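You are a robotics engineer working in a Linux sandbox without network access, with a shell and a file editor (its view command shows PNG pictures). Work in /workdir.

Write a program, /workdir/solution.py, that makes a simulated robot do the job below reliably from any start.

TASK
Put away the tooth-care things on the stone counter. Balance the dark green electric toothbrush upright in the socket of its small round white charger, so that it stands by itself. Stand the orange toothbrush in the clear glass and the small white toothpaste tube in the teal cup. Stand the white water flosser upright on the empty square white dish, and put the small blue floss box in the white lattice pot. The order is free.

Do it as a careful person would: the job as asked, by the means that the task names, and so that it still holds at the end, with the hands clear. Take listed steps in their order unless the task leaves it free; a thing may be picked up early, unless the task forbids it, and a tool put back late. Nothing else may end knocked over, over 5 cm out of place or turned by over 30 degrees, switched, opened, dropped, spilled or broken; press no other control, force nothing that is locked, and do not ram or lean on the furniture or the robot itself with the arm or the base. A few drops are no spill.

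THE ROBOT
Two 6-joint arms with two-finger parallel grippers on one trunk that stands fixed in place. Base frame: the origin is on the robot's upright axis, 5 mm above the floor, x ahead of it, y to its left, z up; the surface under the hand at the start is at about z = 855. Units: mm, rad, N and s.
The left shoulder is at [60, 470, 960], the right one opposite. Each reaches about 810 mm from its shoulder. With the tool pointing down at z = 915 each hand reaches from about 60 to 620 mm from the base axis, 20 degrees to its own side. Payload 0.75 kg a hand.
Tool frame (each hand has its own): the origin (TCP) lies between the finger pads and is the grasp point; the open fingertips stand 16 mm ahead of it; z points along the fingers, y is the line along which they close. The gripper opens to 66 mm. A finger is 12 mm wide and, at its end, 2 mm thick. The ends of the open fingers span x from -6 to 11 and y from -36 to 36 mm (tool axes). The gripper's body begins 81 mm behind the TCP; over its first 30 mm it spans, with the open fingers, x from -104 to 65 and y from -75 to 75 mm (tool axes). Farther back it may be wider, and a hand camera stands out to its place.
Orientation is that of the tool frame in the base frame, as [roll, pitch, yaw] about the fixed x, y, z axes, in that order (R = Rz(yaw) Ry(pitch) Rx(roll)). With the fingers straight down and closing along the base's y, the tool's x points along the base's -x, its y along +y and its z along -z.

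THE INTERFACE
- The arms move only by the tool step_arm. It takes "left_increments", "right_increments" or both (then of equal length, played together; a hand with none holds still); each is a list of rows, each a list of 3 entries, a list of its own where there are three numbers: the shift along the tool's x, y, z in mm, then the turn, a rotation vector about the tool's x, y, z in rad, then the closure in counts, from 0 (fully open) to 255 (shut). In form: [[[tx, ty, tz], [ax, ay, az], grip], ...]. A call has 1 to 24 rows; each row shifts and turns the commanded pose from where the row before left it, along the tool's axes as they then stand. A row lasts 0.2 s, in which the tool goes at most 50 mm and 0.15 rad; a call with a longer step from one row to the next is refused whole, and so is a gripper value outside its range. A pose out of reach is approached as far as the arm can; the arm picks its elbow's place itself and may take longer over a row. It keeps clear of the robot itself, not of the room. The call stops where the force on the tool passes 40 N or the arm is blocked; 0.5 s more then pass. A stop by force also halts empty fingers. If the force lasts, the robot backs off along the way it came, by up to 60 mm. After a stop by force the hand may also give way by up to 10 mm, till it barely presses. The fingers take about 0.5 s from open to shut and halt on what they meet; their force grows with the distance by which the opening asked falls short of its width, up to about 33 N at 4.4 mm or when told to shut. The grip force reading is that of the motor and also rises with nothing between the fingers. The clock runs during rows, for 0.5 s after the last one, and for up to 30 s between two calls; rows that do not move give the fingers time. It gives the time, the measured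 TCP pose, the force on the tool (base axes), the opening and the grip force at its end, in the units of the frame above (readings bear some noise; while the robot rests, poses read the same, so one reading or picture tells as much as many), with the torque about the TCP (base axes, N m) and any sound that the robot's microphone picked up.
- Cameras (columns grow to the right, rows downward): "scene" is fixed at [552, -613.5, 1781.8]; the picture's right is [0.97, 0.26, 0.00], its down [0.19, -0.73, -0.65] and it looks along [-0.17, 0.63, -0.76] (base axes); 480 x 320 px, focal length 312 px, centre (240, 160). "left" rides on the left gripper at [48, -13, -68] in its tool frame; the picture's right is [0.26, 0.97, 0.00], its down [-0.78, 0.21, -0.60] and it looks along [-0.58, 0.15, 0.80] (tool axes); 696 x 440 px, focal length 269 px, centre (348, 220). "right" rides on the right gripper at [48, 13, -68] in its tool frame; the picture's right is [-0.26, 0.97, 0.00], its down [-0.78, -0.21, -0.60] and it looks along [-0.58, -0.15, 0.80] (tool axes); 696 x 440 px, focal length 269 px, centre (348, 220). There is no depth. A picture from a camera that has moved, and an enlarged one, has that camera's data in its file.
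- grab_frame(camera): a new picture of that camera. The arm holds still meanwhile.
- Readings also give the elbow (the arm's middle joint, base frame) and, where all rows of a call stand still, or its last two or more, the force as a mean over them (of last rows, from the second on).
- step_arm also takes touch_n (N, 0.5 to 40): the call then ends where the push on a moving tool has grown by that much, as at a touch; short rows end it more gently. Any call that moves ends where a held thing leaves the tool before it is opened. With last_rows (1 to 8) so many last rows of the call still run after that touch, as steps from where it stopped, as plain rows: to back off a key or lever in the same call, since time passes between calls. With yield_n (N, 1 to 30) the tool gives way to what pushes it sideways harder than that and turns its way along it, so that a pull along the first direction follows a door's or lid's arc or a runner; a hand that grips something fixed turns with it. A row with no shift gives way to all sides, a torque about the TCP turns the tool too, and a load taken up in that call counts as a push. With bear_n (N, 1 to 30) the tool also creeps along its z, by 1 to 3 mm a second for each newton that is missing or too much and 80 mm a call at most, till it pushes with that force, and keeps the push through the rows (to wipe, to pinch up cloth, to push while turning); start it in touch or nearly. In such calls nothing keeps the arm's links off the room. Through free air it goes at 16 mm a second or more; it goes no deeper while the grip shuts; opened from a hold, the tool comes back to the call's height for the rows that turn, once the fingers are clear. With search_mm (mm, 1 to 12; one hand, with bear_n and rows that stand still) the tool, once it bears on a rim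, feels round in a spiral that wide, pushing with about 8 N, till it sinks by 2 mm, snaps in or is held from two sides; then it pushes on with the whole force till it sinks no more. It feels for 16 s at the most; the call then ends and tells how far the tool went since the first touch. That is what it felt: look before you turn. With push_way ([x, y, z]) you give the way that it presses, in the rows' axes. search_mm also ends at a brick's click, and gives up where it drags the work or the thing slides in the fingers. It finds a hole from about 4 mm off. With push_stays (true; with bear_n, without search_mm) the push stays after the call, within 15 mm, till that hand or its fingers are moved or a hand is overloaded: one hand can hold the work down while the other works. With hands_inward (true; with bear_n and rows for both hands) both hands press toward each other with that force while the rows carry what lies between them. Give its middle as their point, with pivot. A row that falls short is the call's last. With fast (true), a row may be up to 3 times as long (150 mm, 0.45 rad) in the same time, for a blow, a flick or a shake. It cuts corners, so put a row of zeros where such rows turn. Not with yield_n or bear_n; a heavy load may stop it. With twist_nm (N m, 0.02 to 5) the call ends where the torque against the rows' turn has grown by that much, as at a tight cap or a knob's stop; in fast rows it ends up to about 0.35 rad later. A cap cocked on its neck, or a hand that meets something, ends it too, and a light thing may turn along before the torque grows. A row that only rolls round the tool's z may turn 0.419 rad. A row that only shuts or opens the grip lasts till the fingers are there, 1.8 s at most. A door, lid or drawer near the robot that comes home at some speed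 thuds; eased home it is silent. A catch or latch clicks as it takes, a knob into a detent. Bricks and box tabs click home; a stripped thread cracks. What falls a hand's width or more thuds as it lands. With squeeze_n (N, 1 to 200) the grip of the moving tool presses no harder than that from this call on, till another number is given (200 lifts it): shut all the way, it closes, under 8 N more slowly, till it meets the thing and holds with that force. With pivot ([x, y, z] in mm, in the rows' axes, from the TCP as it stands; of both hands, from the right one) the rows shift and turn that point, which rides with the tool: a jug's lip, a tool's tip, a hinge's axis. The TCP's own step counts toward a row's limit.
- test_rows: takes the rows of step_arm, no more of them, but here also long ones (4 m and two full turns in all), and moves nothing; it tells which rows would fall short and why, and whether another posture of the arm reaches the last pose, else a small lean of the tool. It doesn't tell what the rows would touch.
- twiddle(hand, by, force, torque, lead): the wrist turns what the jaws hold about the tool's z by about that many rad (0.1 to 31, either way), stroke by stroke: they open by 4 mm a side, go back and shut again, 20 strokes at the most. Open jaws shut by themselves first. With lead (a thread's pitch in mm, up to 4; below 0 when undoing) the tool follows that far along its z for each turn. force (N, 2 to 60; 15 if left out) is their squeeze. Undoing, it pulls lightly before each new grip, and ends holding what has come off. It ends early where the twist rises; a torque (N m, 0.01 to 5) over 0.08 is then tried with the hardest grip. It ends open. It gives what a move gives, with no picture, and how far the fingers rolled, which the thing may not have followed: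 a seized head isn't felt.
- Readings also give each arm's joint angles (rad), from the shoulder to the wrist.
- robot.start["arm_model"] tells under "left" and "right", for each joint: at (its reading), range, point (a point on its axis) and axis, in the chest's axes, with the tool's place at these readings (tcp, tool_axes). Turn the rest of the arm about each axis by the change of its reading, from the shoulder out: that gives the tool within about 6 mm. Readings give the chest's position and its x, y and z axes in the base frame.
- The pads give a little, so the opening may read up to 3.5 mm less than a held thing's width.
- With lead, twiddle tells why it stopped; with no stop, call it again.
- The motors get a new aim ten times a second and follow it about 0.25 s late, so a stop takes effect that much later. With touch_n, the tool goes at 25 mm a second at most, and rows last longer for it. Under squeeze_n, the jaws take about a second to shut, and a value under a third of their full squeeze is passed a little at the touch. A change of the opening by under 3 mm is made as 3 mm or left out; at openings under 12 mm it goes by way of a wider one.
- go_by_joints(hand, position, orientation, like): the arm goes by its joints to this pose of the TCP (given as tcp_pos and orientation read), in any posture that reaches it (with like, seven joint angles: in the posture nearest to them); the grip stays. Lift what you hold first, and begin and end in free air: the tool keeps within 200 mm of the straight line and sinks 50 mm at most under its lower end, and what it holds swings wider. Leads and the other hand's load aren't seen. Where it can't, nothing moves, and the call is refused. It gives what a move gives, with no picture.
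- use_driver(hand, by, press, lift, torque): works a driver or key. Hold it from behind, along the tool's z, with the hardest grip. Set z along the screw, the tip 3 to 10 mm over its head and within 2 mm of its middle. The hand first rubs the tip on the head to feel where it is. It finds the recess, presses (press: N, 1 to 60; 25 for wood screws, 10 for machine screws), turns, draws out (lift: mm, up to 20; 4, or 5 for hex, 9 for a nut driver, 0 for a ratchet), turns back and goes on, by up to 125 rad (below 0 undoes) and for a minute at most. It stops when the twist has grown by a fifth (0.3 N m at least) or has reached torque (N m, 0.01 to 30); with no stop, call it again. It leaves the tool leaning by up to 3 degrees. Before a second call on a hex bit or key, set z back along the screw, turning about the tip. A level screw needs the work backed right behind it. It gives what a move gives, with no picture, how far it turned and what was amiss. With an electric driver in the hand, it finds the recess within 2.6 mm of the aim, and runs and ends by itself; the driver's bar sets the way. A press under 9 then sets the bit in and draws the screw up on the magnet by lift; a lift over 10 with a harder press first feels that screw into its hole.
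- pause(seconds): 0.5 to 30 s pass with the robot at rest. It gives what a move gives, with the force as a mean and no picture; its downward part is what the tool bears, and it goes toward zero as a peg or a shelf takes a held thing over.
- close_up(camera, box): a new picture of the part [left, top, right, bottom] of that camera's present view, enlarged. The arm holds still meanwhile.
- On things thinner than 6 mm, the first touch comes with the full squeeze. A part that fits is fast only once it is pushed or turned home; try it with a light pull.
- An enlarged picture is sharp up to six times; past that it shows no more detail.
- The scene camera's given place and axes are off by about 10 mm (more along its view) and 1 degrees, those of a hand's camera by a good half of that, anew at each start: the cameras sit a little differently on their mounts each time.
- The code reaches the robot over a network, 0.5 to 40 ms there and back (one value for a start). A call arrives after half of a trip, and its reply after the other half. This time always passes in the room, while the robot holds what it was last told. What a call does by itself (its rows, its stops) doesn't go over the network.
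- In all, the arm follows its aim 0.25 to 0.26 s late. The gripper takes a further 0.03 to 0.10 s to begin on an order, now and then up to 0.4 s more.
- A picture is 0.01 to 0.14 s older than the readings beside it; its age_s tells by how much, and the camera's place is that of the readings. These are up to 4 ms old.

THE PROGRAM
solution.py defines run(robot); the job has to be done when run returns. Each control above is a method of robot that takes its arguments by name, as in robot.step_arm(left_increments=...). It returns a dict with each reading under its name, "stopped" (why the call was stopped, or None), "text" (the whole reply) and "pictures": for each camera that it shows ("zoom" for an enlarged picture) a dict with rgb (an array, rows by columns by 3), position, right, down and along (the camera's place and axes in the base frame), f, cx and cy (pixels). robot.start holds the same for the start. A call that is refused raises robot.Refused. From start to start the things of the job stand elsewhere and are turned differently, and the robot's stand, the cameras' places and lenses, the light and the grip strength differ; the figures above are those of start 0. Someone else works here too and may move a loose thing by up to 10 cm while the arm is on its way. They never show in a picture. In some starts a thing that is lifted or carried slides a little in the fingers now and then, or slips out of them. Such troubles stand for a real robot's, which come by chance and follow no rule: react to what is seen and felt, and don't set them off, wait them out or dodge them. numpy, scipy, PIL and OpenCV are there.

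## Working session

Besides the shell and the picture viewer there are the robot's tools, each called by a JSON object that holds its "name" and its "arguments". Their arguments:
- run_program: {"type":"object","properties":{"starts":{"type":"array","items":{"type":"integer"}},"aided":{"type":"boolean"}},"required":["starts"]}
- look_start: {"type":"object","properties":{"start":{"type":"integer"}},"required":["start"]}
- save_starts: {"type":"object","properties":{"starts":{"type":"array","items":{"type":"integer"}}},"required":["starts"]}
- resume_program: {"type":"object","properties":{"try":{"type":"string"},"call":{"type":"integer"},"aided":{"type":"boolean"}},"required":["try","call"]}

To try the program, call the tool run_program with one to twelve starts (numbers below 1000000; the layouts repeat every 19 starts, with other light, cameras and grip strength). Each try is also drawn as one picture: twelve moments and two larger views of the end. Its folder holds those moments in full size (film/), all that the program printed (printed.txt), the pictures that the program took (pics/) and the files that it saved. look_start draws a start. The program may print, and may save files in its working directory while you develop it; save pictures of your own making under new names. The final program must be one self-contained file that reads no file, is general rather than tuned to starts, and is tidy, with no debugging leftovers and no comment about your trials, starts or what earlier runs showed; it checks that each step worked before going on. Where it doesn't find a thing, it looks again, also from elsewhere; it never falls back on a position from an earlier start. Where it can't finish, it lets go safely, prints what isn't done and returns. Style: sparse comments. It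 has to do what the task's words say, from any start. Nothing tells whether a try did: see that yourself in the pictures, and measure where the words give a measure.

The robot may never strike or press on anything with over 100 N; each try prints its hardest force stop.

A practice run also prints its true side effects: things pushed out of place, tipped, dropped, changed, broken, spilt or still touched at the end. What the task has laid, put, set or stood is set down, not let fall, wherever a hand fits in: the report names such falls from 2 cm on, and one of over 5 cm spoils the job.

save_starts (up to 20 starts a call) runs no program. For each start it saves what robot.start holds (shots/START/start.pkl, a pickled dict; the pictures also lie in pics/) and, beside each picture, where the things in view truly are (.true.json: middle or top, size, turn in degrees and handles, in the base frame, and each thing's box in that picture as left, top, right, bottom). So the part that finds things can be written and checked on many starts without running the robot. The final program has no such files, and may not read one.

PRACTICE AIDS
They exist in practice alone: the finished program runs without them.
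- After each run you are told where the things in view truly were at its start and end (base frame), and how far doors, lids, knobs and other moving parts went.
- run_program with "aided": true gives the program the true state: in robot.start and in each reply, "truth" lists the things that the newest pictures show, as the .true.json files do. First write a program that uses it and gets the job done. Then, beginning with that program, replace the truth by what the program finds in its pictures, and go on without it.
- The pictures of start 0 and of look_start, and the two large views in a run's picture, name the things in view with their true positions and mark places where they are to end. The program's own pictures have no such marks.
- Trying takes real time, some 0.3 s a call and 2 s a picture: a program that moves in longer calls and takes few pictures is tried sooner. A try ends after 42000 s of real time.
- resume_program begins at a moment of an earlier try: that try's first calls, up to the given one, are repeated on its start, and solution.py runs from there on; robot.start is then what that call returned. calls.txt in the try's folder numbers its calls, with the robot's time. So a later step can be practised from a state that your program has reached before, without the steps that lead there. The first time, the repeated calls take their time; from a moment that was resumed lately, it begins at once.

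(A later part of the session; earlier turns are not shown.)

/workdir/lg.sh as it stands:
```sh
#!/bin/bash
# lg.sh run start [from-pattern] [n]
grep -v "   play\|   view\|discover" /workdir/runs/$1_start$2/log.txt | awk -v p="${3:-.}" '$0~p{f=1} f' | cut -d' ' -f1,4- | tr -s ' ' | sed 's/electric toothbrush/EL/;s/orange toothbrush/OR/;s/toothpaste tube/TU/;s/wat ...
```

{"name": "run_program", "arguments": {"starts": [190,191,192,193,194,195,196,197,198,199]}}

```text
start 190: the program ran to its end; ended at 408 s after 574 calls; force stops 0; side effects: none; picture: runs/019_start190/film.png
truly, at the start (base frame, mm): electric toothbrush middle [568.0, 121.0, 966.0], turned 83.0 degrees; toothbrush charger top [696.0, 176.0, 867.0], turned -97.0 degrees; toothbrush middle [472.0, 134.0, 860.0], turned 83.0 degrees; tooth glass middle [485.0, 280.0, 905.0], turned -100.0 degrees; toothpaste tube middle [539.0, 360.0, 898.0], turned -3.0 degrees; rinsing cup middle [626.0, 365.0, 905.0], turned 140.0 degrees; water flosser middle [502.0, -266.0, 972.0], turned -104.0 degrees; tablet dish middle [550.0, -36.0, 859.0], turned -89.0 degrees; dental floss box middle [484.0, 442.0, 862.0], turned 88.0 degrees; lattice pot middle [635.0, 478.0, 895.0], turned -14.0 degrees; blue dental floss lid middle [484.0, 442.0, 871.0], turned to -0.0 degrees (shut 0.0, open 120.0); nail gel brush middle [592.0, -602.0, 861.0], turned 87.0 degrees; make-up sponge middle [561.0, -674.0, 867.0]; make-up brush middle [592.0, -335.0, 870.0], turned 85.0 degrees
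truly, at the end (base frame, mm): electric toothbrush middle [696.0, 178.0, 978.0], turned 90.0 degrees; toothbrush charger top [696.0, 178.0, 867.0], turned -97.0 degrees; toothbrush middle [486.0, 299.0, 941.0], turned 91.0 degrees; tooth glass middle [486.0, 280.0, 905.0], turned -100.0 degrees; toothpaste tube middle [637.0, 364.0, 902.0], turned 0.0 degrees; rinsing cup middle [626.0, 365.0, 905.0], turned 140.0 degrees; water flosser middle [550.0, -36.0, 976.0], turned -70.0 degrees; tablet dish middle [550.0, -36.0, 859.0], turned -89.0 degrees; dental floss box middle [645.0, 473.0, 883.0], turned -108.0 degrees; lattice pot middle [634.0, 477.0, 895.0], turned -13.0 degrees; blue dental floss lid middle [636.0, 475.0, 884.0], turned to 0.0 degrees (shut 0.0, open 120.0); nail gel brush middle [592.0, -602.0, 861.0], turned 87.0 degrees; make-up sponge middle [561.0, -674.0, 867.0]; make-up brush middle [592.0, -335.0, 870.0], turned 85.0 degrees; wax disc middle [652.0, -416.0, 866.0], turned 83.0 degrees
truly, parts that move: blue dental floss lid turns from 0 (shut) to 120 (open) degrees: -0 at the start, -0 to -0 on the way, 0 at the end; brush head turns from -40 (shut) to 40 (open) degrees: -40 at the start, -40 to -40 on the way, -40 at the end; electric toothbrush button slides from 0 (shut) to 2 (open) mm: -0 at the start, -0 to -0 on the way, -0 at the end; water flosser button slides from 0 (shut) to 3 (open) mm: -0 at the start, -0 to -0 on the way, -0 at the end; pill crusher lever turns from 0 (shut) to 80 (open) degrees: 0 at the start, 0 to 0 on the way, 0 at the end; facial steamer switch turns from -8 (shut) to 8 (open) degrees: -8 at the start, -8 to -8 on the way, -8 at the end; ultrasonic cleaner start button slides from 0 (shut) to 3 (open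) mm: -0 at the start, -0 to -0 on the way, -0 at the end
floss box: it is not where it was

start 191: the program ran to its end; ended at 436 s after 590 calls; force stops 0; side effects: none; picture: runs/019_start191/film.png
truly, at the start (base frame, mm): electric toothbrush middle [577.0, 20.0, 973.0], turned 94.0 degrees; toothbrush charger top [691.0, 99.0, 874.0], turned -86.0 degrees; toothbrush middle [479.0, 15.0, 866.0], turned 94.0 degrees; tooth glass middle [590.0, 115.0, 912.0], turned -171.0 degrees; toothpaste tube middle [384.0, 257.0, 905.0], turned -1.0 degrees; rinsing cup middle [568.0, 222.0, 912.0], turned 1.0 degrees; water flosser middle [442.0, -206.0, 979.0], turned 61.0 degrees; tablet dish middle [580.0, -138.0, 866.0], turned -179.0 degrees; dental floss box middle [480.0, 359.0, 868.0], turned 153.0 degrees; lattice pot middle [579.0, 348.0, 902.0], turned 22.0 degrees; brush head middle [587.0, 21.0, 1075.0], turned to -40.0 degrees (shut -40.0, open 40.0); blue dental floss lid middle [481.0, 359.0, 878.0], turned to -0.0 degrees (shut 0.0, open 120.0)
truly, at the end (base frame, mm): electric toothbrush middle [691.0, 100.0, 985.0], turned 67.0 degrees; toothbrush charger top [691.0, 100.0, 874.0], turned -86.0 degrees; toothbrush middle [593.0, 134.0, 947.0], turned 88.0 degrees; tooth glass middle [590.0, 114.0, 912.0], turned -171.0 degrees; toothpaste tube middle [578.0, 214.0, 909.0], turned -43.0 degrees; rinsing cup middle [568.0, 222.0, 912.0], turned 1.0 degrees; water flosser middle [582.0, -135.0, 983.0], turned 79.0 degrees; tablet dish middle [580.0, -138.0, 866.0], turned -179.0 degrees; dental floss box middle [584.0, 341.0, 891.0], turned -137.0 degrees; lattice pot middle [580.0, 348.0, 902.0], turned 21.0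 degrees; polishing cloth middle [493.0, 585.0, 867.0], its own corners [[622.0, 542.0, 865.0], [620.0, 546.0, 870.0], [382.0, 514.0, 870.0], [384.0, 509.0, 865.0]], 52% lying open; blue dental floss lid middle [578.0, 348.0, 893.0], turned to 0.0 degrees (shut 0.0, open 120.0)
truly, parts that move: brush head turns from -40 (shut) to 40 (open) degrees: -40 at the start, -40 to -40 on the way, -40 at the end; blue dental floss lid turns from 0 (shut) to 120 (open) degrees: -0 at the start, -0 to -0 on the way, 0 at the end; water flosser button slides from 0 (shut) to 3 (open) mm: -0 at the start, -0 to -0 on the way, -0 at the end; electric toothbrush button slides from 0 (shut) to 2 (open) mm: -0 at the start, -0 to -0 on the way, -0 at the end; pill crusher lever turns from 0 (shut) to 80 (open) degrees: 0 at the start, 0 to 0 on the way, 0 at the end; facial steamer switch turns from -8 (shut) to 8 (open) degrees: -8 at the start, -8 to -8 on the way, -8 at the end; dental top drawer slides from 0 (shut) to 380 (open) mm: 0 at the start, 0 to 0 on the way, 0 at the end; basin cupboard right door turns from 0 (shut) to 95 (open) degrees: 13.9 at the start, 13.9 to 13.9 on the way, 13.9 at the end

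start 192: the program ran to its end; ended at 398 s after 542 calls; force stops 0; side effects: none; picture: runs/019_start192/film.png
truly, at the start (base frame, mm): electric toothbrush middle [524.0, -44.0, 965.0], turned 87.0 degrees; toothbrush charger top [648.0, 19.0, 866.0], turned -93.0 degrees; toothbrush middle [427.0, -37.0, 859.0], turned 87.0 degrees; tooth glass middle [551.0, 42.0, 904.0], turned 146.0 degrees; toothpaste tube middle [411.0, 164.0, 897.0], turned 69.0 degrees; rinsing cup middle [527.0, 156.0, 904.0], turned 106.0 degrees; water flosser middle [543.0, -342.0, 971.0], turned -143.0 degrees; tablet dish middle [510.0, -163.0, 858.0], turned -74.0 degrees; dental floss box middle [374.0, 286.0, 861.0], turned -110.0 degrees; lattice pot middle [548.0, 303.0, 897.0], turned 56.0 degrees; blue dental floss lid middle [373.0, 286.0, 870.0], turned to -0.0 degrees (shut 0.0, open 120.0); brush head middle [534.0, -45.0, 1067.0], turned to -40.0 degrees (shut -40.0, open 40.0); make-up brush middle [577.0, -498.0, 869.0], turned 89.0 degrees; nail gel brush middle [595.0, -764.0, 860.0], turned 91.0 degrees; make-up sponge middle [568.0, -837.0, 866.0]
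truly, at the end (base frame, mm): electric toothbrush middle [646.0, 20.0, 977.0], turned 57.0 degrees; toothbrush charger top [646.0, 19.0, 866.0], turned -93.0 degrees; toothbrush middle [566.0, 55.0, 939.0], turned 45.0 degrees; tooth glass middle [551.0, 42.0, 904.0], turned 146.0 degrees; toothpaste tube middle [538.0, 148.0, 901.0], turned 134.0 degrees; rinsing cup middle [527.0, 156.0, 904.0], turned 106.0 degrees; water flosser middle [510.0, -161.0, 975.0], turned -121.0 degrees; tablet dish middle [510.0, -163.0, 858.0], turned -74.0 degrees; dental floss box middle [545.0, 304.0, 865.0], turned 29.0 degrees; lattice pot middle [549.0, 302.0, 897.0], turned 56.0 degrees; polishing cloth middle [515.0, 526.0, 860.0], its own corners [[637.0, 467.0, 857.0], [636.0, 471.0, 863.0], [396.0, 470.0, 863.0], [397.0, 466.0, 857.0]], 52% lying open; make-up brush middle [577.0, -498.0, 869.0], turned 89.0 degrees; water flosser button middle [519.0, -167.0, 983.0], slid to -0.0 (shut 0.0, open 3.0); blue dental floss lid middle [546.0, 303.0, 874.0], turned to -0.0 degrees (shut 0.0, open 120.0); gold ring middle [635.0, -406.0, 861.0], turned 87.0 degrees; wax disc middle [644.0, -527.0, 865.0], turned 87.0 degrees
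truly, parts that move: blue dental floss lid turns from 0 (shut) to 120 (open) degrees: -0 at the start, -0 to -0 on the way, -0 at the end; brush head turns from -40 (shut) to 40 (open) degrees: -40 at the start, -40 to -40 on the way, -40 at the end; water flosser button slides from 0 (shut) to 3 (open) mm: -0 at the start, -0 to -0 on the way, -0 at the end; electric toothbrush button slides from 0 (shut) to 2 (open) mm: -0 at the start, -0 to -0 on the way, -0 at the end; pill crusher lever turns from 0 (shut) to 80 (open) degrees: 0 at the start, 0 to 0 on the way, 0 at the end; counter stop valve turns from 0 (shut) to 90 (open) degrees: 90 at the start, 90 to 90 on the way, 90 at the end; facial steamer switch turns from -8 (shut) to 8 (open) degrees: -8 at the start, -8 to -8 on the way, -8 at the end

start 193: the program ran to its end; ended at 376 s after 541 calls; force stops 0; side effects: none; picture: runs/019_start193/film.png
truly, at the start (base frame, mm): electric toothbrush middle [520.0, -148.0, 971.0], turned 87.0 degrees; toothbrush charger top [643.0, -85.0, 872.0], turned -93.0 degrees; toothbrush middle [423.0, -141.0, 865.0], turned 87.0 degrees; tooth glass middle [539.0, -70.0, 910.0], turned 83.0 degrees; toothpaste tube middle [371.0, 59.0, 904.0], turned 8.0 degrees; rinsing cup middle [485.0, 36.0, 910.0], turned -105.0 degrees; water flosser middle [512.0, -430.0, 977.0], turned -38.0 degrees; tablet dish middle [506.0, -270.0, 864.0], turned 1.0 degrees; dental floss box middle [445.0, 292.0, 867.0], turned 179.0 degrees; lattice pot middle [438.0, 169.0, 902.0], turned 28.0 degrees; brush head middle [530.0, -149.0, 1073.0], turned to -40.0 degrees (shut -40.0, open 40.0); water flosser button middle [518.0, -421.0, 985.0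], slid to -0.0 (shut 0.0, open 3.0); blue dental floss lid middle [445.0, 290.0, 883.0], turned to 18.8 degrees (shut 0.0, open 120.0)
truly, at the end (base frame, mm): electric toothbrush middle [644.0, -82.0, 983.0], turned 67.0 degrees; toothbrush charger top [643.0, -82.0, 872.0], turned -94.0 degrees; toothbrush middle [561.0, -70.0, 944.0], turned -1.0 degrees; tooth glass middle [539.0, -70.0, 910.0], turned 83.0 degrees; toothpaste tube middle [495.0, 28.0, 908.0], turned -46.0 degrees; rinsing cup middle [485.0, 36.0, 910.0], turned -105.0 degrees; water flosser middle [507.0, -271.0, 981.0], turned -8.0 degrees; tablet dish middle [506.0, -270.0, 864.0], turned 1.0 degrees; dental floss box middle [445.0, 184.0, 887.0], turned 153.0 degrees; lattice pot middle [437.0, 168.0, 902.0], turned 28.0 degrees; water flosser button middle [508.0, -260.0, 989.0], slid to -0.0 (shut 0.0, open 3.0); counter stop valve middle [496.0, 701.0, 960.0], turned to 90.0 degrees (shut 0.0, open 90.0); polishing cloth middle [511.0, 422.0, 866.0], its own corners [[633.0, 364.0, 863.0], [632.0, 368.0, 869.0], [392.0, 367.0, 869.0], [393.0, 362.0, 863.0]], 52% lying open; make-up brush middle [572.0, -602.0, 875.0], turned 89.0 degrees; gold ring middle [630.0, -510.0, 867.0], turned 87.0 degrees; blue dental floss lid middle [437.0, 170.0, 887.0], turned to 17.5 degrees (shut 0.0, open 120.0)
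truly, parts that move: brush head turns from -40 (shut) to 40 (open) degrees: -40 at the start, -40 to -40 on the way, -40 at the end; water flosser button slides from 0 (shut) to 3 (open) mm: -0 at the start, -0 to -0 on the way, -0 at the end; blue dental floss lid turns from 0 (shut) to 120 (open) degrees: 18.8 at the start, 17.5 to 18.8 on the way, 17.5 at the end; electric toothbrush button slides from 0 (shut) to 2 (open) mm: -0 at the start, -0 to -0 on the way, -0 at the end; pill crusher lever turns from 0 (shut) to 80 (open) degrees: 0 at the start, 0 to 0 on the way, 0 at the end; counter stop valve turns from 0 (shut) to 90 (open) degrees: 90 at the start, 90 to 90 on the way, 90 at the end; facial steamer switch turns from -8 (shut) to 8 (open) degrees: -8 at the start, -8 to -8 on the way, -8 at the end

start 194: the program ran to its end; ended at 450 s after 568 calls; force stops 0; side effects: none; picture: runs/019_start194/film.png
truly, at the start (base frame, mm): electric toothbrush middle [544.0, 13.0, 973.0], turned 90.0 degrees; toothbrush charger top [664.0, 82.0, 874.0], turned -90.0 degrees; toothbrush middle [446.0, 15.0, 867.0], turned 90.0 degrees; tooth glass middle [541.0, 104.0, 912.0], turned 115.0 degrees; toothpaste tube middle [446.0, 353.0, 906.0], turned 119.0 degrees; rinsing cup middle [582.0, 277.0, 912.0], turned 114.0 degrees; water flosser middle [399.0, -223.0, 980.0], turned 31.0 degrees; tablet dish middle [544.0, -127.0, 866.0], turned 90.0 degrees; dental floss box middle [443.0, 270.0, 869.0], turned 2.0 degrees; lattice pot middle [591.0, 417.0, 903.0], turned 171.0 degrees; blue dental floss lid middle [443.0, 269.0, 879.0], turned to -0.0 degrees (shut 0.0, open 120.0); water flosser button middle [393.0,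 -213.0, 987.0], slid to -0.0 (shut 0.0, open 3.0); make-up brush middle [615.0, -438.0, 878.0], turned 92.0 degrees
truly, at the end (base frame, mm): electric toothbrush middle [663.0, 82.0, 985.0], turned 44.0 degrees; toothbrush charger top [662.0, 82.0, 874.0], turned -91.0 degrees; toothbrush middle [558.0, 115.0, 948.0], turned 40.0 degrees; tooth glass middle [541.0, 104.0, 912.0], turned 115.0 degrees; toothpaste tube middle [590.0, 278.0, 910.0], turned -179.0 degrees; rinsing cup middle [582.0, 277.0, 912.0], turned 114.0 degrees; water flosser middle [546.0, -127.0, 984.0], turned 70.0 degrees; tablet dish middle [544.0, -127.0, 866.0], turned 90.0 degrees; dental floss box middle [596.0, 426.0, 891.0], turned -41.0 degrees; lattice pot middle [591.0, 417.0, 903.0], turned 171.0 degrees; polishing cloth middle [505.0, 582.0, 868.0], its own corners [[631.0, 530.0, 865.0], [630.0, 534.0, 871.0], [390.0, 520.0, 871.0], [391.0, 516.0, 866.0]], 52% lying open; blue dental floss lid middle [590.0, 418.0, 893.0], turned to 0.0 degrees (shut 0.0, open 120.0); make-up brush middle [615.0, -438.0, 878.0], turned 92.0 degrees; water flosser button middle [536.0, -123.0, 991.0], slid to -0.0 (shut 0.0, open 3.0)
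truly, parts that move: blue dental floss lid turns from 0 (shut) to 120 (open) degrees: -0 at the start, -0 to -0 on the way, 0 at the end; water flosser button slides from 0 (shut) to 3 (open) mm: -0 at the start, -0 to -0 on the way, -0 at the end; brush head turns from -40 (shut) to 40 (open) degrees: -40 at the start, -40 to -40 on the way, -40 at the end; electric toothbrush button slides from 0 (shut) to 2 (open) mm: -0 at the start, -0 to -0 on the way, -0 at the end; pill crusher lever turns from 0 (shut) to 80 (open) degrees: 0 at the start, 0 to 0 on the way, 0 at the end; facial steamer switch turns from -8 (shut) to 8 (open) degrees: -8 at the start, -8 to -8 on the way, -8 at the end; basin cupboard right door turns from 0 (shut) to 95 (open) degrees: 13.8 at the start, 13.8 to 13.8 on the way, 13.8 at the end; counter stop valve turns from 0 (shut) to 90 (open) degrees: 90 at the start, 90 to 90 on the way, 90 at the end

start 195: the program ran to its end; ended at 355 s after 516 calls; force stops 0; side effects: none; picture: runs/019_start195/film.png
truly, at the start (base frame, mm): electric toothbrush middle [513.0, -149.0, 975.0], turned 88.0 degrees; toothbrush charger top [635.0, -82.0, 876.0], turned -92.0 degrees; toothbrush middle [416.0, -144.0, 869.0], turned 88.0 degrees; tooth glass middle [550.0, -69.0, 914.0], turned -5.0 degrees; toothpaste tube middle [450.0, 151.0, 907.0], turned -108.0 degrees; rinsing cup middle [527.0, 60.0, 914.0], turned 106.0 degrees; water flosser middle [344.0, -329.0, 981.0], turned 25.0 degrees; tablet dish middle [502.0, -293.0, 868.0], turned -165.0 degrees; dental floss box middle [371.0, 294.0, 870.0], turned -146.0 degrees; lattice pot middle [540.0, 236.0, 904.0], turned -90.0 degrees; brush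 head middle [523.0, -149.0, 1077.0], turned to -40.0 degrees (shut -40.0, open 40.0); blue dental floss lid middle [371.0, 294.0, 884.0], turned to 10.5 degrees (shut 0.0, open 120.0); make-up brush middle [578.0, -601.0, 879.0], turned 90.0 degrees
truly, at the end (base frame, mm): electric toothbrush middle [636.0, -81.0, 987.0], turned 64.0 degrees; toothbrush charger top [635.0, -80.0, 876.0], turned -94.0 degrees; toothbrush middle [552.0, -49.0, 949.0], turned 93.0 degrees; tooth glass middle [550.0, -69.0, 914.0], turned -5.0 degrees; toothpaste tube middle [538.0, 49.0, 911.0], turned -53.0 degrees; rinsing cup middle [527.0, 60.0, 914.0], turned 106.0 degrees; water flosser middle [504.0, -295.0, 985.0], turned 39.0 degrees; tablet dish middle [502.0, -293.0, 868.0], turned -165.0 degrees; dental floss box middle [546.0, 224.0, 891.0], turned -150.0 degrees; lattice pot middle [540.0, 235.0, 904.0], turned -91.0 degrees; water flosser button middle [497.0, -286.0, 993.0], slid to -0.0 (shut 0.0, open 3.0); polishing cloth middle [489.0, 421.0, 869.0], its own corners [[613.0, 366.0, 867.0], [612.0, 370.0, 873.0], [372.0, 362.0, 873.0], [372.0, 357.0, 867.0]], 52% lying open; make-up brush middle [578.0, -601.0, 879.0], turned 90.0 degrees; blue dental floss lid middle [540.0, 235.0, 893.0], turned to 8.9 degrees (shut 0.0, open 120.0); gold ring middle [633.0, -508.0, 871.0], turned 89.0 degrees; silver bangle middle [660.0, -428.0, 871.0], turned 88.0 degrees
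truly, parts that move: brush head turns from -40 (shut) to 40 (open) degrees: -40 at the start, -40 to -40 on the way, -40 at the end; blue dental floss lid turns from 0 (shut) to 120 (open) degrees: 10.5 at the start, 8.9 to 10.5 on the way, 8.9 at the end; electric toothbrush button slides from 0 (shut) to 2 (open) mm: -0 at the start, -0 to -0 on the way, -0 at the end; pill crusher lever turns from 0 (shut) to 80 (open) degrees: 0 at the start, 0 to 0 on the way, 0 at the end; water flosser button slides from 0 (shut) to 3 (open) mm: -0 at the start, -0 to -0 on the way, -0 at the end; counter stop valve turns from 0 (shut) to 90 (open) degrees: 90 at the start, 90 to 90 on the way, 90 at the end; facial steamer switch turns from -8 (shut) to 8 (open) degrees: -8 at the start, -8 to -8 on the way, -8 at the end; dental top drawer slides from 0 (shut) to 380 (open) mm: 0 at the start, 0 to 0 on the way, 0 at the end

start 196: the program ran to its end; ended at 545 s after 711 calls; force stops 0; side effects: tooth glass tipped; tooth glass was pushed out of place; picture: runs/019_start196/film.png
truly, at the start (base frame, mm): electric toothbrush middle [505.0, 13.0, 965.0], turned 88.0 degrees; toothbrush charger top [627.0, 80.0, 866.0], turned -92.0 degrees; toothbrush middle [408.0, 18.0, 859.0], turned 88.0 degrees; tooth glass middle [529.0, 108.0, 904.0], turned 178.0 degrees; toothpaste tube middle [483.0, 295.0, 898.0], turned -30.0 degrees; rinsing cup middle [483.0, 207.0, 904.0], turned 138.0 degrees; water flosser middle [419.0, -331.0, 971.0], turned -77.0 degrees; tablet dish middle [492.0, -91.0, 858.0], turned 92.0 degrees; dental floss box middle [410.0, 382.0, 861.0], turned -19.0 degrees; lattice pot middle [508.0, 370.0, 896.0],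 turned -97.0 degrees; blue dental floss lid middle [410.0, 383.0, 876.0], turned to 14.9 degrees (shut 0.0, open 120.0); make-up brush middle [566.0, -439.0, 870.0], turned 90.0 degrees; wax disc middle [639.0, -467.0, 865.0], turned 88.0 degrees; wax disc middle [637.0, -514.0, 865.0], turned 88.0 degrees
truly, at the end (base frame, mm): electric toothbrush middle [626.0, 82.0, 977.0], turned 80.0 degrees; toothbrush charger top [626.0, 82.0, 866.0], turned -93.0 degrees; toothbrush middle [420.0, 17.0, 862.0], turned 93.0 degrees; tooth glass middle [417.0, 70.0, 887.0], turned -159.0 degrees; toothpaste tube middle [483.0, 205.0, 902.0], turned -34.0 degrees; rinsing cup middle [483.0, 207.0, 904.0], turned 138.0 degrees; water flosser middle [494.0, -94.0, 975.0], turned -79.0 degrees; tablet dish middle [492.0, -90.0, 858.0], turned 92.0 degrees; dental floss box middle [518.0, 354.0, 882.0], turned 34.0 degrees; lattice pot middle [507.0, 371.0, 896.0], turned -97.0 degrees; blue dental floss lid middle [510.0, 366.0, 882.0], turned to 13.7 degrees (shut 0.0, open 120.0); polishing cloth middle [480.0, 583.0, 860.0], its own corners [[604.0, 528.0, 857.0], [603.0, 532.0, 863.0], [363.0, 524.0, 863.0], [364.0, 519.0, 857.0]], 52% lying open; make-up brush middle [566.0, -439.0, 870.0], turned 90.0 degrees; wax disc middle [639.0, -467.0, 865.0], turned 88.0 degrees; wax disc middle [637.0, -514.0, 865.0], turned 88.0 degrees; gold ring middle [626.0, -345.0, 861.0], turned 89.0 degrees
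truly, parts that move: blue dental floss lid turns from 0 (shut) to 120 (open) degrees: 14.9 at the start, 13.7 to 14.9 on the way, 13.7 at the end; water flosser button slides from 0 (shut) to 3 (open) mm: -0 at the start, -0 to -0 on the way, -0 at the end; brush head turns from -40 (shut) to 40 (open) degrees: -40 at the start, -40 to -40 on the way, -40 at the end; electric toothbrush button slides from 0 (shut) to 2 (open) mm: -0 at the start, -0 to -0 on the way, -0 at the end; pill crusher lever turns from 0 (shut) to 80 (open) degrees: 0 at the start, 0 to 0 on the way, 0 at the end; facial steamer switch turns from -8 (shut) to 8 (open) degrees: -8 at the start, -8 to -8 on the way, -8 at the end
orange toothbrush: the glass is not where it was
Not done: the orange toothbrush is not seen in the glass.

start 197: the program ran to its end; ended at 359 s after 503 calls; force stops 0; side effects: none; picture: runs/019_start197/film.png
truly, at the start (base frame, mm): electric toothbrush middle [489.0, -4.0, 966.0], turned 93.0 degrees; toothbrush charger top [605.0, 72.0, 867.0], turned -87.0 degrees; toothbrush middle [391.0, -7.0, 860.0], turned 93.0 degrees; tooth glass middle [423.0, 166.0, 905.0], turned -53.0 degrees; toothpaste tube middle [328.0, 127.0, 899.0], turned 82.0 degrees; rinsing cup middle [532.0, 206.0, 905.0], turned 114.0 degrees; water flosser middle [452.0, -297.0, 973.0], turned -60.0 degrees; tablet dish middle [474.0, -87.0, 859.0], turned -178.0 degrees; dental floss box middle [398.0, 430.0, 861.0], turned 142.0 degrees; lattice pot middle [441.0, 319.0, 896.0], turned 82.0 degrees; brush head middle [499.0, -3.0, 1068.0], turned to -40.0 degrees (shut -40.0, open 40.0); make-up sponge middle [612.0, -790.0, 867.0]; nail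 gel brush middle [634.0, -712.0, 861.0], turned 97.0 degrees; blue dental floss lid middle [398.0, 431.0, 870.0], turned to -0.0 degrees (shut 0.0, open 120.0); make-up brush middle [584.0, -450.0, 871.0], turned 95.0 degrees; wax disc middle [661.0, -519.0, 866.0], turned 93.0 degrees
truly, at the end (base frame, mm): electric toothbrush middle [605.0, 73.0, 978.0], turned 105.0 degrees; toothbrush charger top [604.0, 73.0, 867.0], turned -87.0 degrees; toothbrush middle [443.0, 164.0, 940.0], turned -1.0 degrees; tooth glass middle [423.0, 166.0, 905.0], turned -53.0 degrees; toothpaste tube middle [531.0, 196.0, 903.0], turned 106.0 degrees; rinsing cup middle [532.0, 206.0, 905.0], turned 114.0 degrees; water flosser middle [475.0, -88.0, 977.0], turned -20.0 degrees; tablet dish middle [474.0, -87.0, 859.0], turned -178.0 degrees; dental floss box middle [443.0, 326.0, 865.0], turned 133.0 degrees; lattice pot middle [442.0, 321.0, 896.0], turned 83.0 degrees; polishing cloth middle [419.0, 563.0, 861.0], its own corners [[547.0, 517.0, 858.0], [546.0, 521.0, 864.0], [307.0, 495.0, 864.0], [308.0, 490.0, 859.0]], 52% lying open; blue dental floss lid middle [443.0, 327.0, 874.0], turned to -0.0 degrees (shut 0.0, open 120.0); make-up brush middle [584.0, -450.0, 871.0], turned 95.0 degrees; wax disc middle [659.0, -471.0, 866.0], turned 93.0 degrees
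truly, parts that move: brush head turns from -40 (shut) to 40 (open) degrees: -40 at the start, -40 to -40 on the way, -40 at the end; blue dental floss lid turns from 0 (shut) to 120 (open) degrees: -0 at the start, -0 to -0 on the way, -0 at the end; electric toothbrush button slides from 0 (shut) to 2 (open) mm: -0 at the start, -0 to -0 on the way, -0 at the end; water flosser button slides from 0 (shut) to 3 (open) mm: -0 at the start, -0 to -0 on the way, -0 at the end; pill crusher lever turns from 0 (shut) to 80 (open) degrees: 0 at the start, 0 to 0 on the way, 0 at the end; facial steamer switch turns from -8 (shut) to 8 (open) degrees: -8 at the start, -8 to -8 on the way, -8 at the end; counter stop valve turns from 0 (shut) to 90 (open) degrees: 90 at the start, 90 to 90 on the way, 90 at the end

start 198: the program ran to its end; ended at 396 s after 544 calls; force stops 0; side effects: none; picture: runs/019_start198/film.png
truly, at the start (base frame, mm): electric toothbrush middle [547.0, -5.0, 971.0], turned 89.0 degrees; toothbrush charger top [668.0, 63.0, 872.0], turned -91.0 degrees; toothbrush middle [450.0, -1.0, 865.0], turned 89.0 degrees; tooth glass middle [572.0, 66.0, 910.0], turned 103.0 degrees; toothpaste tube middle [387.0, 100.0, 903.0], turned -37.0 degrees; rinsing cup middle [554.0, 181.0, 910.0], turned -25.0 degrees; water flosser middle [566.0, -279.0, 977.0], turned 10.0 degrees; tablet dish middle [545.0, -145.0, 864.0], turned 89.0 degrees; dental floss box middle [399.0, 358.0, 866.0], turned 172.0 degrees; lattice pot middle [554.0, 387.0, 902.0], turned -159.0 degrees; brush head middle [557.0, -5.0, 1073.0], turned to -40.0 degrees (shut -40.0, open 40.0); blue dental floss lid middle [399.0, 359.0, 875.0],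 turned to -0.0 degrees (shut 0.0, open 120.0)
truly, at the end (base frame, mm): electric toothbrush middle [671.0, 63.0, 983.0], turned 75.0 degrees; toothbrush charger top [671.0, 63.0, 872.0], turned -91.0 degrees; toothbrush middle [574.0, 84.0, 946.0], turned 87.0 degrees; tooth glass middle [572.0, 65.0, 910.0], turned 103.0 degrees; toothpaste tube middle [564.0, 182.0, 907.0], turned 0.0 degrees; rinsing cup middle [554.0, 181.0, 910.0], turned -25.0 degrees; water flosser middle [547.0, -146.0, 981.0], turned 1.0 degrees; tablet dish middle [545.0, -145.0, 864.0], turned 89.0 degrees; dental floss box middle [558.0, 381.0, 870.0], turned -128.0 degrees; lattice pot middle [555.0, 386.0, 902.0], turned -159.0 degrees; polishing cloth middle [516.0, 565.0, 866.0], its own corners [[641.0, 511.0, 863.0], [640.0, 515.0, 869.0], [400.0, 504.0, 869.0], [400.0, 500.0, 863.0]], 52% lying open; blue dental floss lid middle [557.0, 381.0, 879.0], turned to -0.0 degrees (shut 0.0, open 120.0); make-up brush middle [613.0, -457.0, 876.0], turned 91.0 degrees; water flosser button middle [547.0, -134.0, 989.0], slid to -0.0 (shut 0.0, open 3.0)
truly, parts that move: brush head turns from -40 (shut) to 40 (open) degrees: -40 at the start, -40 to -40 on the way, -40 at the end; blue dental floss lid turns from 0 (shut) to 120 (open) degrees: -0 at the start, -0 to -0 on the way, -0 at the end; water flosser button slides from 0 (shut) to 3 (open) mm: -0 at the start, -0 to -0 on the way, -0 at the end; electric toothbrush button slides from 0 (shut) to 2 (open) mm: -0 at the start, -0 to -0 on the way, -0 at the end; pill crusher lever turns from 0 (shut) to 80 (open) degrees: 0 at the start, 0 to 0 on the way, 0 at the end; ultrasonic cleaner lid turns from 0 (shut) to 100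 (open) degrees: -0 at the start, -0 to -0 on the way, -0 at the end; facial steamer switch turns from -8 (shut) to 8 (open) degrees: -8 at the start, -8 to -8 on the way, -8 at the end; dental top drawer slides from 0 (shut) to 380 (open) mm: 0 at the start, 0 to 0 on the way, 0 at the end

start 199: the program ran to its end; ended at 386 s after 553 calls; force stops 0; side effects: none; picture: runs/019_start199/film.png
truly, at the start (base frame, mm): electric toothbrush middle [471.0, -121.0, 963.0], turned 84.0 degrees; toothbrush charger top [598.0, -63.0, 864.0], turned -96.0 degrees; toothbrush middle [375.0, -109.0, 857.0], turned 84.0 degrees; tooth glass middle [470.0, -39.0, 902.0], turned 102.0 degrees; toothpaste tube middle [414.0, 68.0, 895.0], turned 18.0 degrees; rinsing cup middle [523.0, 103.0, 902.0], turned 10.0 degrees; water flosser middle [440.0, -409.0, 969.0], turned -17.0 degrees; tablet dish middle [455.0, -216.0, 856.0], turned 89.0 degrees; dental floss box middle [386.0, 159.0, 858.0], turned 154.0 degrees; lattice pot middle [535.0, 306.0, 892.0], turned 66.0 degrees; brush head middle [481.0, -122.0, 1065.0], turned to -40.0 degrees (shut -40.0, open 40.0); blue dental floss lid middle [386.0, 159.0, 867.0], turned to -0.0 degrees (shut 0.0, open 120.0); make-up brush middle [503.0, -577.0, 867.0], turned 86.0 degrees; wax disc middle [564.0, -657.0, 862.0], turned 84.0 degrees; wax disc middle [569.0, -609.0, 862.0], turned 84.0 degrees; nail gel brush middle [508.0, -843.0, 857.0], turned 88.0 degrees
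truly, at the end (base frame, mm): electric toothbrush middle [598.0, -63.0, 975.0], turned 36.0 degrees; toothbrush charger top [598.0, -62.0, 864.0], turned -96.0 degrees; toothbrush middle [471.0, -18.0, 937.0], turned 90.0 degrees; tooth glass middle [470.0, -39.0, 902.0], turned 102.0 degrees; toothpaste tube middle [534.0, 98.0, 899.0], turned -44.0 degrees; rinsing cup middle [523.0, 103.0, 902.0], turned 10.0 degrees; water flosser middle [458.0, -218.0, 973.0], turned 22.0 degrees; tablet dish middle [455.0, -216.0, 856.0], turned 89.0 degrees; dental floss box middle [538.0, 303.0, 862.0], turned -141.0 degrees; lattice pot middle [537.0, 301.0, 892.0], turned 66.0 degrees; water flosser button middle [454.0, -208.0, 981.0], slid to -0.0 (shut 0.0, open 3.0); polishing cloth middle [488.0, 449.0, 857.0], its own corners [[608.0, 385.0, 855.0], [607.0, 389.0, 861.0], [367.0, 399.0, 861.0], [368.0, 394.0, 855.0]], 52% lying open; make-up brush middle [503.0, -577.0, 867.0], turned 86.0 degrees; counter stop valve middle [486.0, 728.0, 952.0], turned to 90.0 degrees (shut 0.0, open 90.0); gold ring middle [565.0, -487.0, 858.0], turned 84.0 degrees; trinket dish middle [596.0, -435.0, 858.0], turned 84.0 degrees
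truly, parts that move: brush head turns from -40 (shut) to 40 (open) degrees: -40 at the start, -40 to -40 on the way, -40 at the end; blue dental floss lid turns from 0 (shut) to 120 (open) degrees: -0 at the start, -0 to -0 on the way, -0 at the end; water flosser button slides from 0 (shut) to 3 (open) mm: -0 at the start, -0 to -0 on the way, -0 at the end; pill crusher lever turns from 0 (shut) to 80 (open) degrees: 0 at the start, 0 to 0 on the way, 0 at the end; ultrasonic cleaner lid turns from 0 (shut) to 100 (open) degrees: -0 at the start, -0 to -0 on the way, -0 at the end; counter stop valve turns from 0 (shut) to 90 (open) degrees: 90 at the start, 90 to 90 on the way, 90 at the end; electric toothbrush button slides from 0 (shut) to 2 (open) mm: -0 at the start, -0 to -0 on the way, -0 at the end; facial steamer switch turns from -8 (shut) to 8 (open) degrees: -8 at the start, -8 to -8 on the way, -8 at the end
```

```bash
cd /workdir; W=170 ./lg.sh 019 196 . 200 | grep -v "^[0-9]* miss" | tail -70
```

```text
316 refit #28 OR [409.6 11.7 858.6] moved [0.2 -0. 0.6] 1.4° lean 90.2 foot -0.9 0.47 2.16
321 refit #29 OR [409.6 12.3 859.3] moved [-0. 0.7 0.8] 1.6° lean 89.5 foot -0.6 0.45 2.17
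327 gripped 7.60 5.83
335 held #30 OR [411.4 15.9 884.7] moved [0.8 2.3 0.5] 2.1° lean 89.1 foot 24.5 0.41 1.55
343 held #31 OR [442.4 17.5 931.8] moved [0.5 -1.2 3.2] 3.1° lean 83.3 foot 64.2 0.39 1.56
351 held #32 OR [488.7 16.3 1042.2] moved [1.6 0.4 -0. ] 1.7° lean 57.4 foot 138.7 0.46 1.38
359 held #33 OR [532.4 83.6 1059.5] moved [-1. 1.9 -1.5] 2.8° lean 22.2 foot 123.5 0.47 1.24
371 held #34 OR [532.4 83.9 1061.8] moved [0.2 0.7 0. ] 6.5° lean 21.3 foot 125.3 0.38 1.26
379 held #35 OR [532.5 81.1 1061.3] moved [-0.2 -0.7 1.2] 10.4° lean 16.8 foot 122.7 0.41 1.27
388 held #36 OR [533.5 83. 1058.8] moved [0.9 0.4 0. ] 2.6° lean 20.6 foot 122.0 0.38 1.27
400 held #37 OR [533.6 85.7 1057.2] moved [0.2 4.7 -0.6] 7.8° lean 26.7 foot 123.9 0.41 1.27
408 held #38 OR [523.1 107.4 1051.2] moved [12.5 3.3 -5.7] 9.8° lean 25.9 foot 116.7 0.35 1.29
416 held #39 OR [511.3 86.7 1066.8] moved [-5.8 -1.3 8.4] 4.1° lean 15.5 foot 127.7 0.27 1.29
428 held #40 OR [512.7 88.1 1058.1] moved [-3.6 -0.3 -2. ] 6.2° lean 23.2 foot 122.6 0.34 1.29
436 held #41 OR [517.5 89.1 1058.4] moved [1.1 0.6 -2.4] 2.7° lean 22.0 foot 122.2 0.37 1.24
444 held #42 OR [503.9 78.1 990. ] moved [-13.2 -10. 1.6] 25.4° lean 6.1 foot 48.5 0.27 1.58
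444 refit #43 glass [531.9 104.3 904.6] moved [-0.8 -0.9 0.2] 0.0° lean 0.0 foot 0.2 0.05 1.98
459 find #44 charger [631.4 85.9 868.2] moved [1.4 7.3 -0. ] 0.0° lean 0.0 foot 0.2 0.33 0.78
459 refit #45 glass [531.3 106.4 904.1] moved [-1.4 1.1 -0.3] 0.0° lean 0.0 foot -0.3 0.05 1.97
459 find #46 glass [518.1 3. 904.6] moved [-14.6 -102.2 0.2] 0.0° lean 0.0 foot 0.1 0.24 0.57
459 review []
459 SETBACK OR the glass is not where it was
466 held #47 OR [503.7 77.6 987.7] moved [0.2 -0.7 -2.3] 6.2° lean 8.3 foot 46.4 0.35 1.55
466 refit #48 glass [530.6 104.6 904.7] moved [-2.1 -0.6 0.3] 0.0° lean 0.0 foot 0.2 0.06 2.00
481 find #49 charger [639.4 -33.7 868.1] moved [9.3 -112.3 -0.1] 0.0° lean 0.0 foot 0.1 0.19 0.78
481 refit #50 glass [530. 104.7 904.2] moved [-2.7 -0.5 -0.2] 0.0° lean 0.0 foot -0.2 0.05 1.99
481 find #51 glass [518.4 3.3 904.5] moved [-14.4 -101.9 0.1] 0.0° lean 0.0 foot 0.0 0.24 0.57
481 review []
488 held #52 OR [503.9 77.7 989.1] moved [0.1 -0. 1.5] 7.6° lean 9.7 foot 48.0 0.36 1.50
488 refit #53 glass [530.7 104.6 904.7] moved [-2. -0.7 0.3] 0.0° lean 0.0 foot 0.2 0.06 1.99
503 refit #54 glass [528.9 105.5 904.3] moved [-3.8 0.3 -0.1] 0.0° lean 0.0 foot -0.1 0.05 1.99
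503 find #55 glass [515.9 0.2 904.2] moved [-16.8 -105. -0.3] 0.0° lean 0.0 foot -0.3 0.21 0.57
503 review []
534 refit #56 glass [532.8 105.1 904.7] moved [0. -0.1 0.3] 0.0° lean 0.0 foot 0.2 0.04 5.15
534 find #57 glass [660.6 -180.7 904.8] moved [127.9 -285.9 0.4] 0.0° lean 0.0 foot 0.3 0.05 0.57
534 in #58 EL [629.9 78.8 978.7] moved [0. 0.2 1.2] 0.4° lean 0.1 foot 14.8 0.89 3.23 [-0.1 -0. 3. ]
534 in #59 OR [503.1 75.8 988. ] moved [-0.8 -1.9 -1.2] 4.5° lean 9.5 foot 46.8 -0.04 2.81 [-36.2 -41. 43.4]
534 in #60 OR [553.6 134.1 936.3] moved [49.7 56.5 -52.8] 175.0° lean 29.3 foot 4.1 0.05 3.64 [-16.5 49.3 1.9]
534 in #61 OR [562.7 95.1 938.8] moved [58.8 17.5 -50.4] 28.7° lean 21.1 foot 1.7 0.03 4.21 [58.5 -23.6 -0.9]
534 find #62 OR [421.8 12.9 858.7] moved [-82.2 -64.8 -130.4] 125.8° lean 90.6 foot -1.3 0.50 0.60
534 mouth BOX 0.18 0.08 0.05 0.09
534 mouth TU 0.03 0.04 0.24 0.14 0.24
544 refit #63 glass [532.8 105.1 904.7] moved [0.1 -0.1 0.2] 0.0° lean 0.0 foot 0.2 0.01 6.57
544 find #64 glass [682.7 -121.3 905.4] moved [150. -226.5 1. ] 0.0° lean 0.0 foot 1.0 0.17 0.57
554 refit #65 glass [532.5 105.2 904.6] moved [-0.2 -0.1 0.2] 0.0° lean 0.0 foot 0.2 -0.00 7.85
554 find #66 glass [709.6 4.8 904.6] moved [176.9 -100.4 0.1] 0.0° lean 0.0 foot 0.1 0.10 0.57
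554 recount ['glass']
572 review []
576 refit #67 FL [421.5 -333.9 972. ] moved [0.1 0.1 0.1] 0.1° lean 0.0 foot -0.1 0.81 2.32
581 refit #68 FL [421.6 -333.2 972.2] moved [0.1 0.6 0.2] 0.5° lean 0.0 foot 0.1 0.83 1.52
583 gripped 33.40 33.00
591 held #69 FL [432.5 -334. 974.2] moved [10.3 0.8 -26. ] 1.8° lean 1.5 foot 1.3 0.81 1.52
600 held #70 FL [458.7 -290.5 1013.7] moved [0.1 -1. -0.1] 0.1° lean 1.3 foot 40.9 0.78 1.98
608 held #71 FL [473.7 -252.6 1017.1] moved [-0.4 0. -0.1] 0.4° lean 0.8 foot 44.5 0.77 1.97
616 held #72 FL [494.1 -169.2 1015.5] moved [0.3 0.1 0.1] 0.6° lean 0.3 foot 43.2 0.75 1.99
624 held #73 FL [496. -124.6 1007.7] moved [0.3 -0.1 -0.1] 0.3° lean 0.5 foot 35.3 0.73 1.98
632 held #74 FL [493.9 -91.3 1001.4] moved [-0. 0.1 -0. ] 0.3° lean 0.3 foot 29.1 0.75 1.98
640 held #75 FL [494.5 -93.9 1001.4] moved [0.2 0.2 0.1] 0.6° lean 0.6 foot 28.9 0.74 2.09
649 held #76 FL [496.7 -95.6 986. ] moved [0.2 -0.2 -0.4] 0.1° lean 0.5 foot 13.6 0.72 2.12
657 held #77 FL [497. -96.2 975.8] moved [-0.3 0.1 0. ] 0.3° lean 0.2 foot 3.5 0.72 2.14
664 in #78 FL [497.2 -96.3 975.7] moved [0.2 -0. -0.1] 1.2° lean 0.2 foot 3.4 0.75 2.47 [11.5 0.7 0.9]
691 find #79 glass [690.7 64.7 904.2] moved [0. 0. 0.] 0.0° lean 0.0 foot -0.3 0.18 0.57
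691 in #80 EL [629.8 78.7 978.7] moved [-0. -0.1 0.1] 2.3° lean 0.1 foot 14.9 0.88 3.09 [-0.2 -0.2 3.1]
691 mouth BOX 0.18 0.07 0.04 0.10
691 in #81 FL [497.3 -96.1 975.8] moved [0. 0.2 0.1] 0.6° lean 0.1 foot 3.6 0.71 3.67 [12.2 -0.6 1. ]
691 mouth TU 0.03 0.04 0.24 0.14 0.24
701 find #82 glass [356.7 201.8 904.6] moved [0. 0. 0.] 0.0° lean 0.0 foot 0.1 0.13 0.57
711 find #83 glass [709.8 2.7 905. ] moved [0. 0. 0.] 0.0° lean 0.0 foot 0.6 0.09 0.57
711 recount ['glass']
711 end 433 MB cpu 194.35
```

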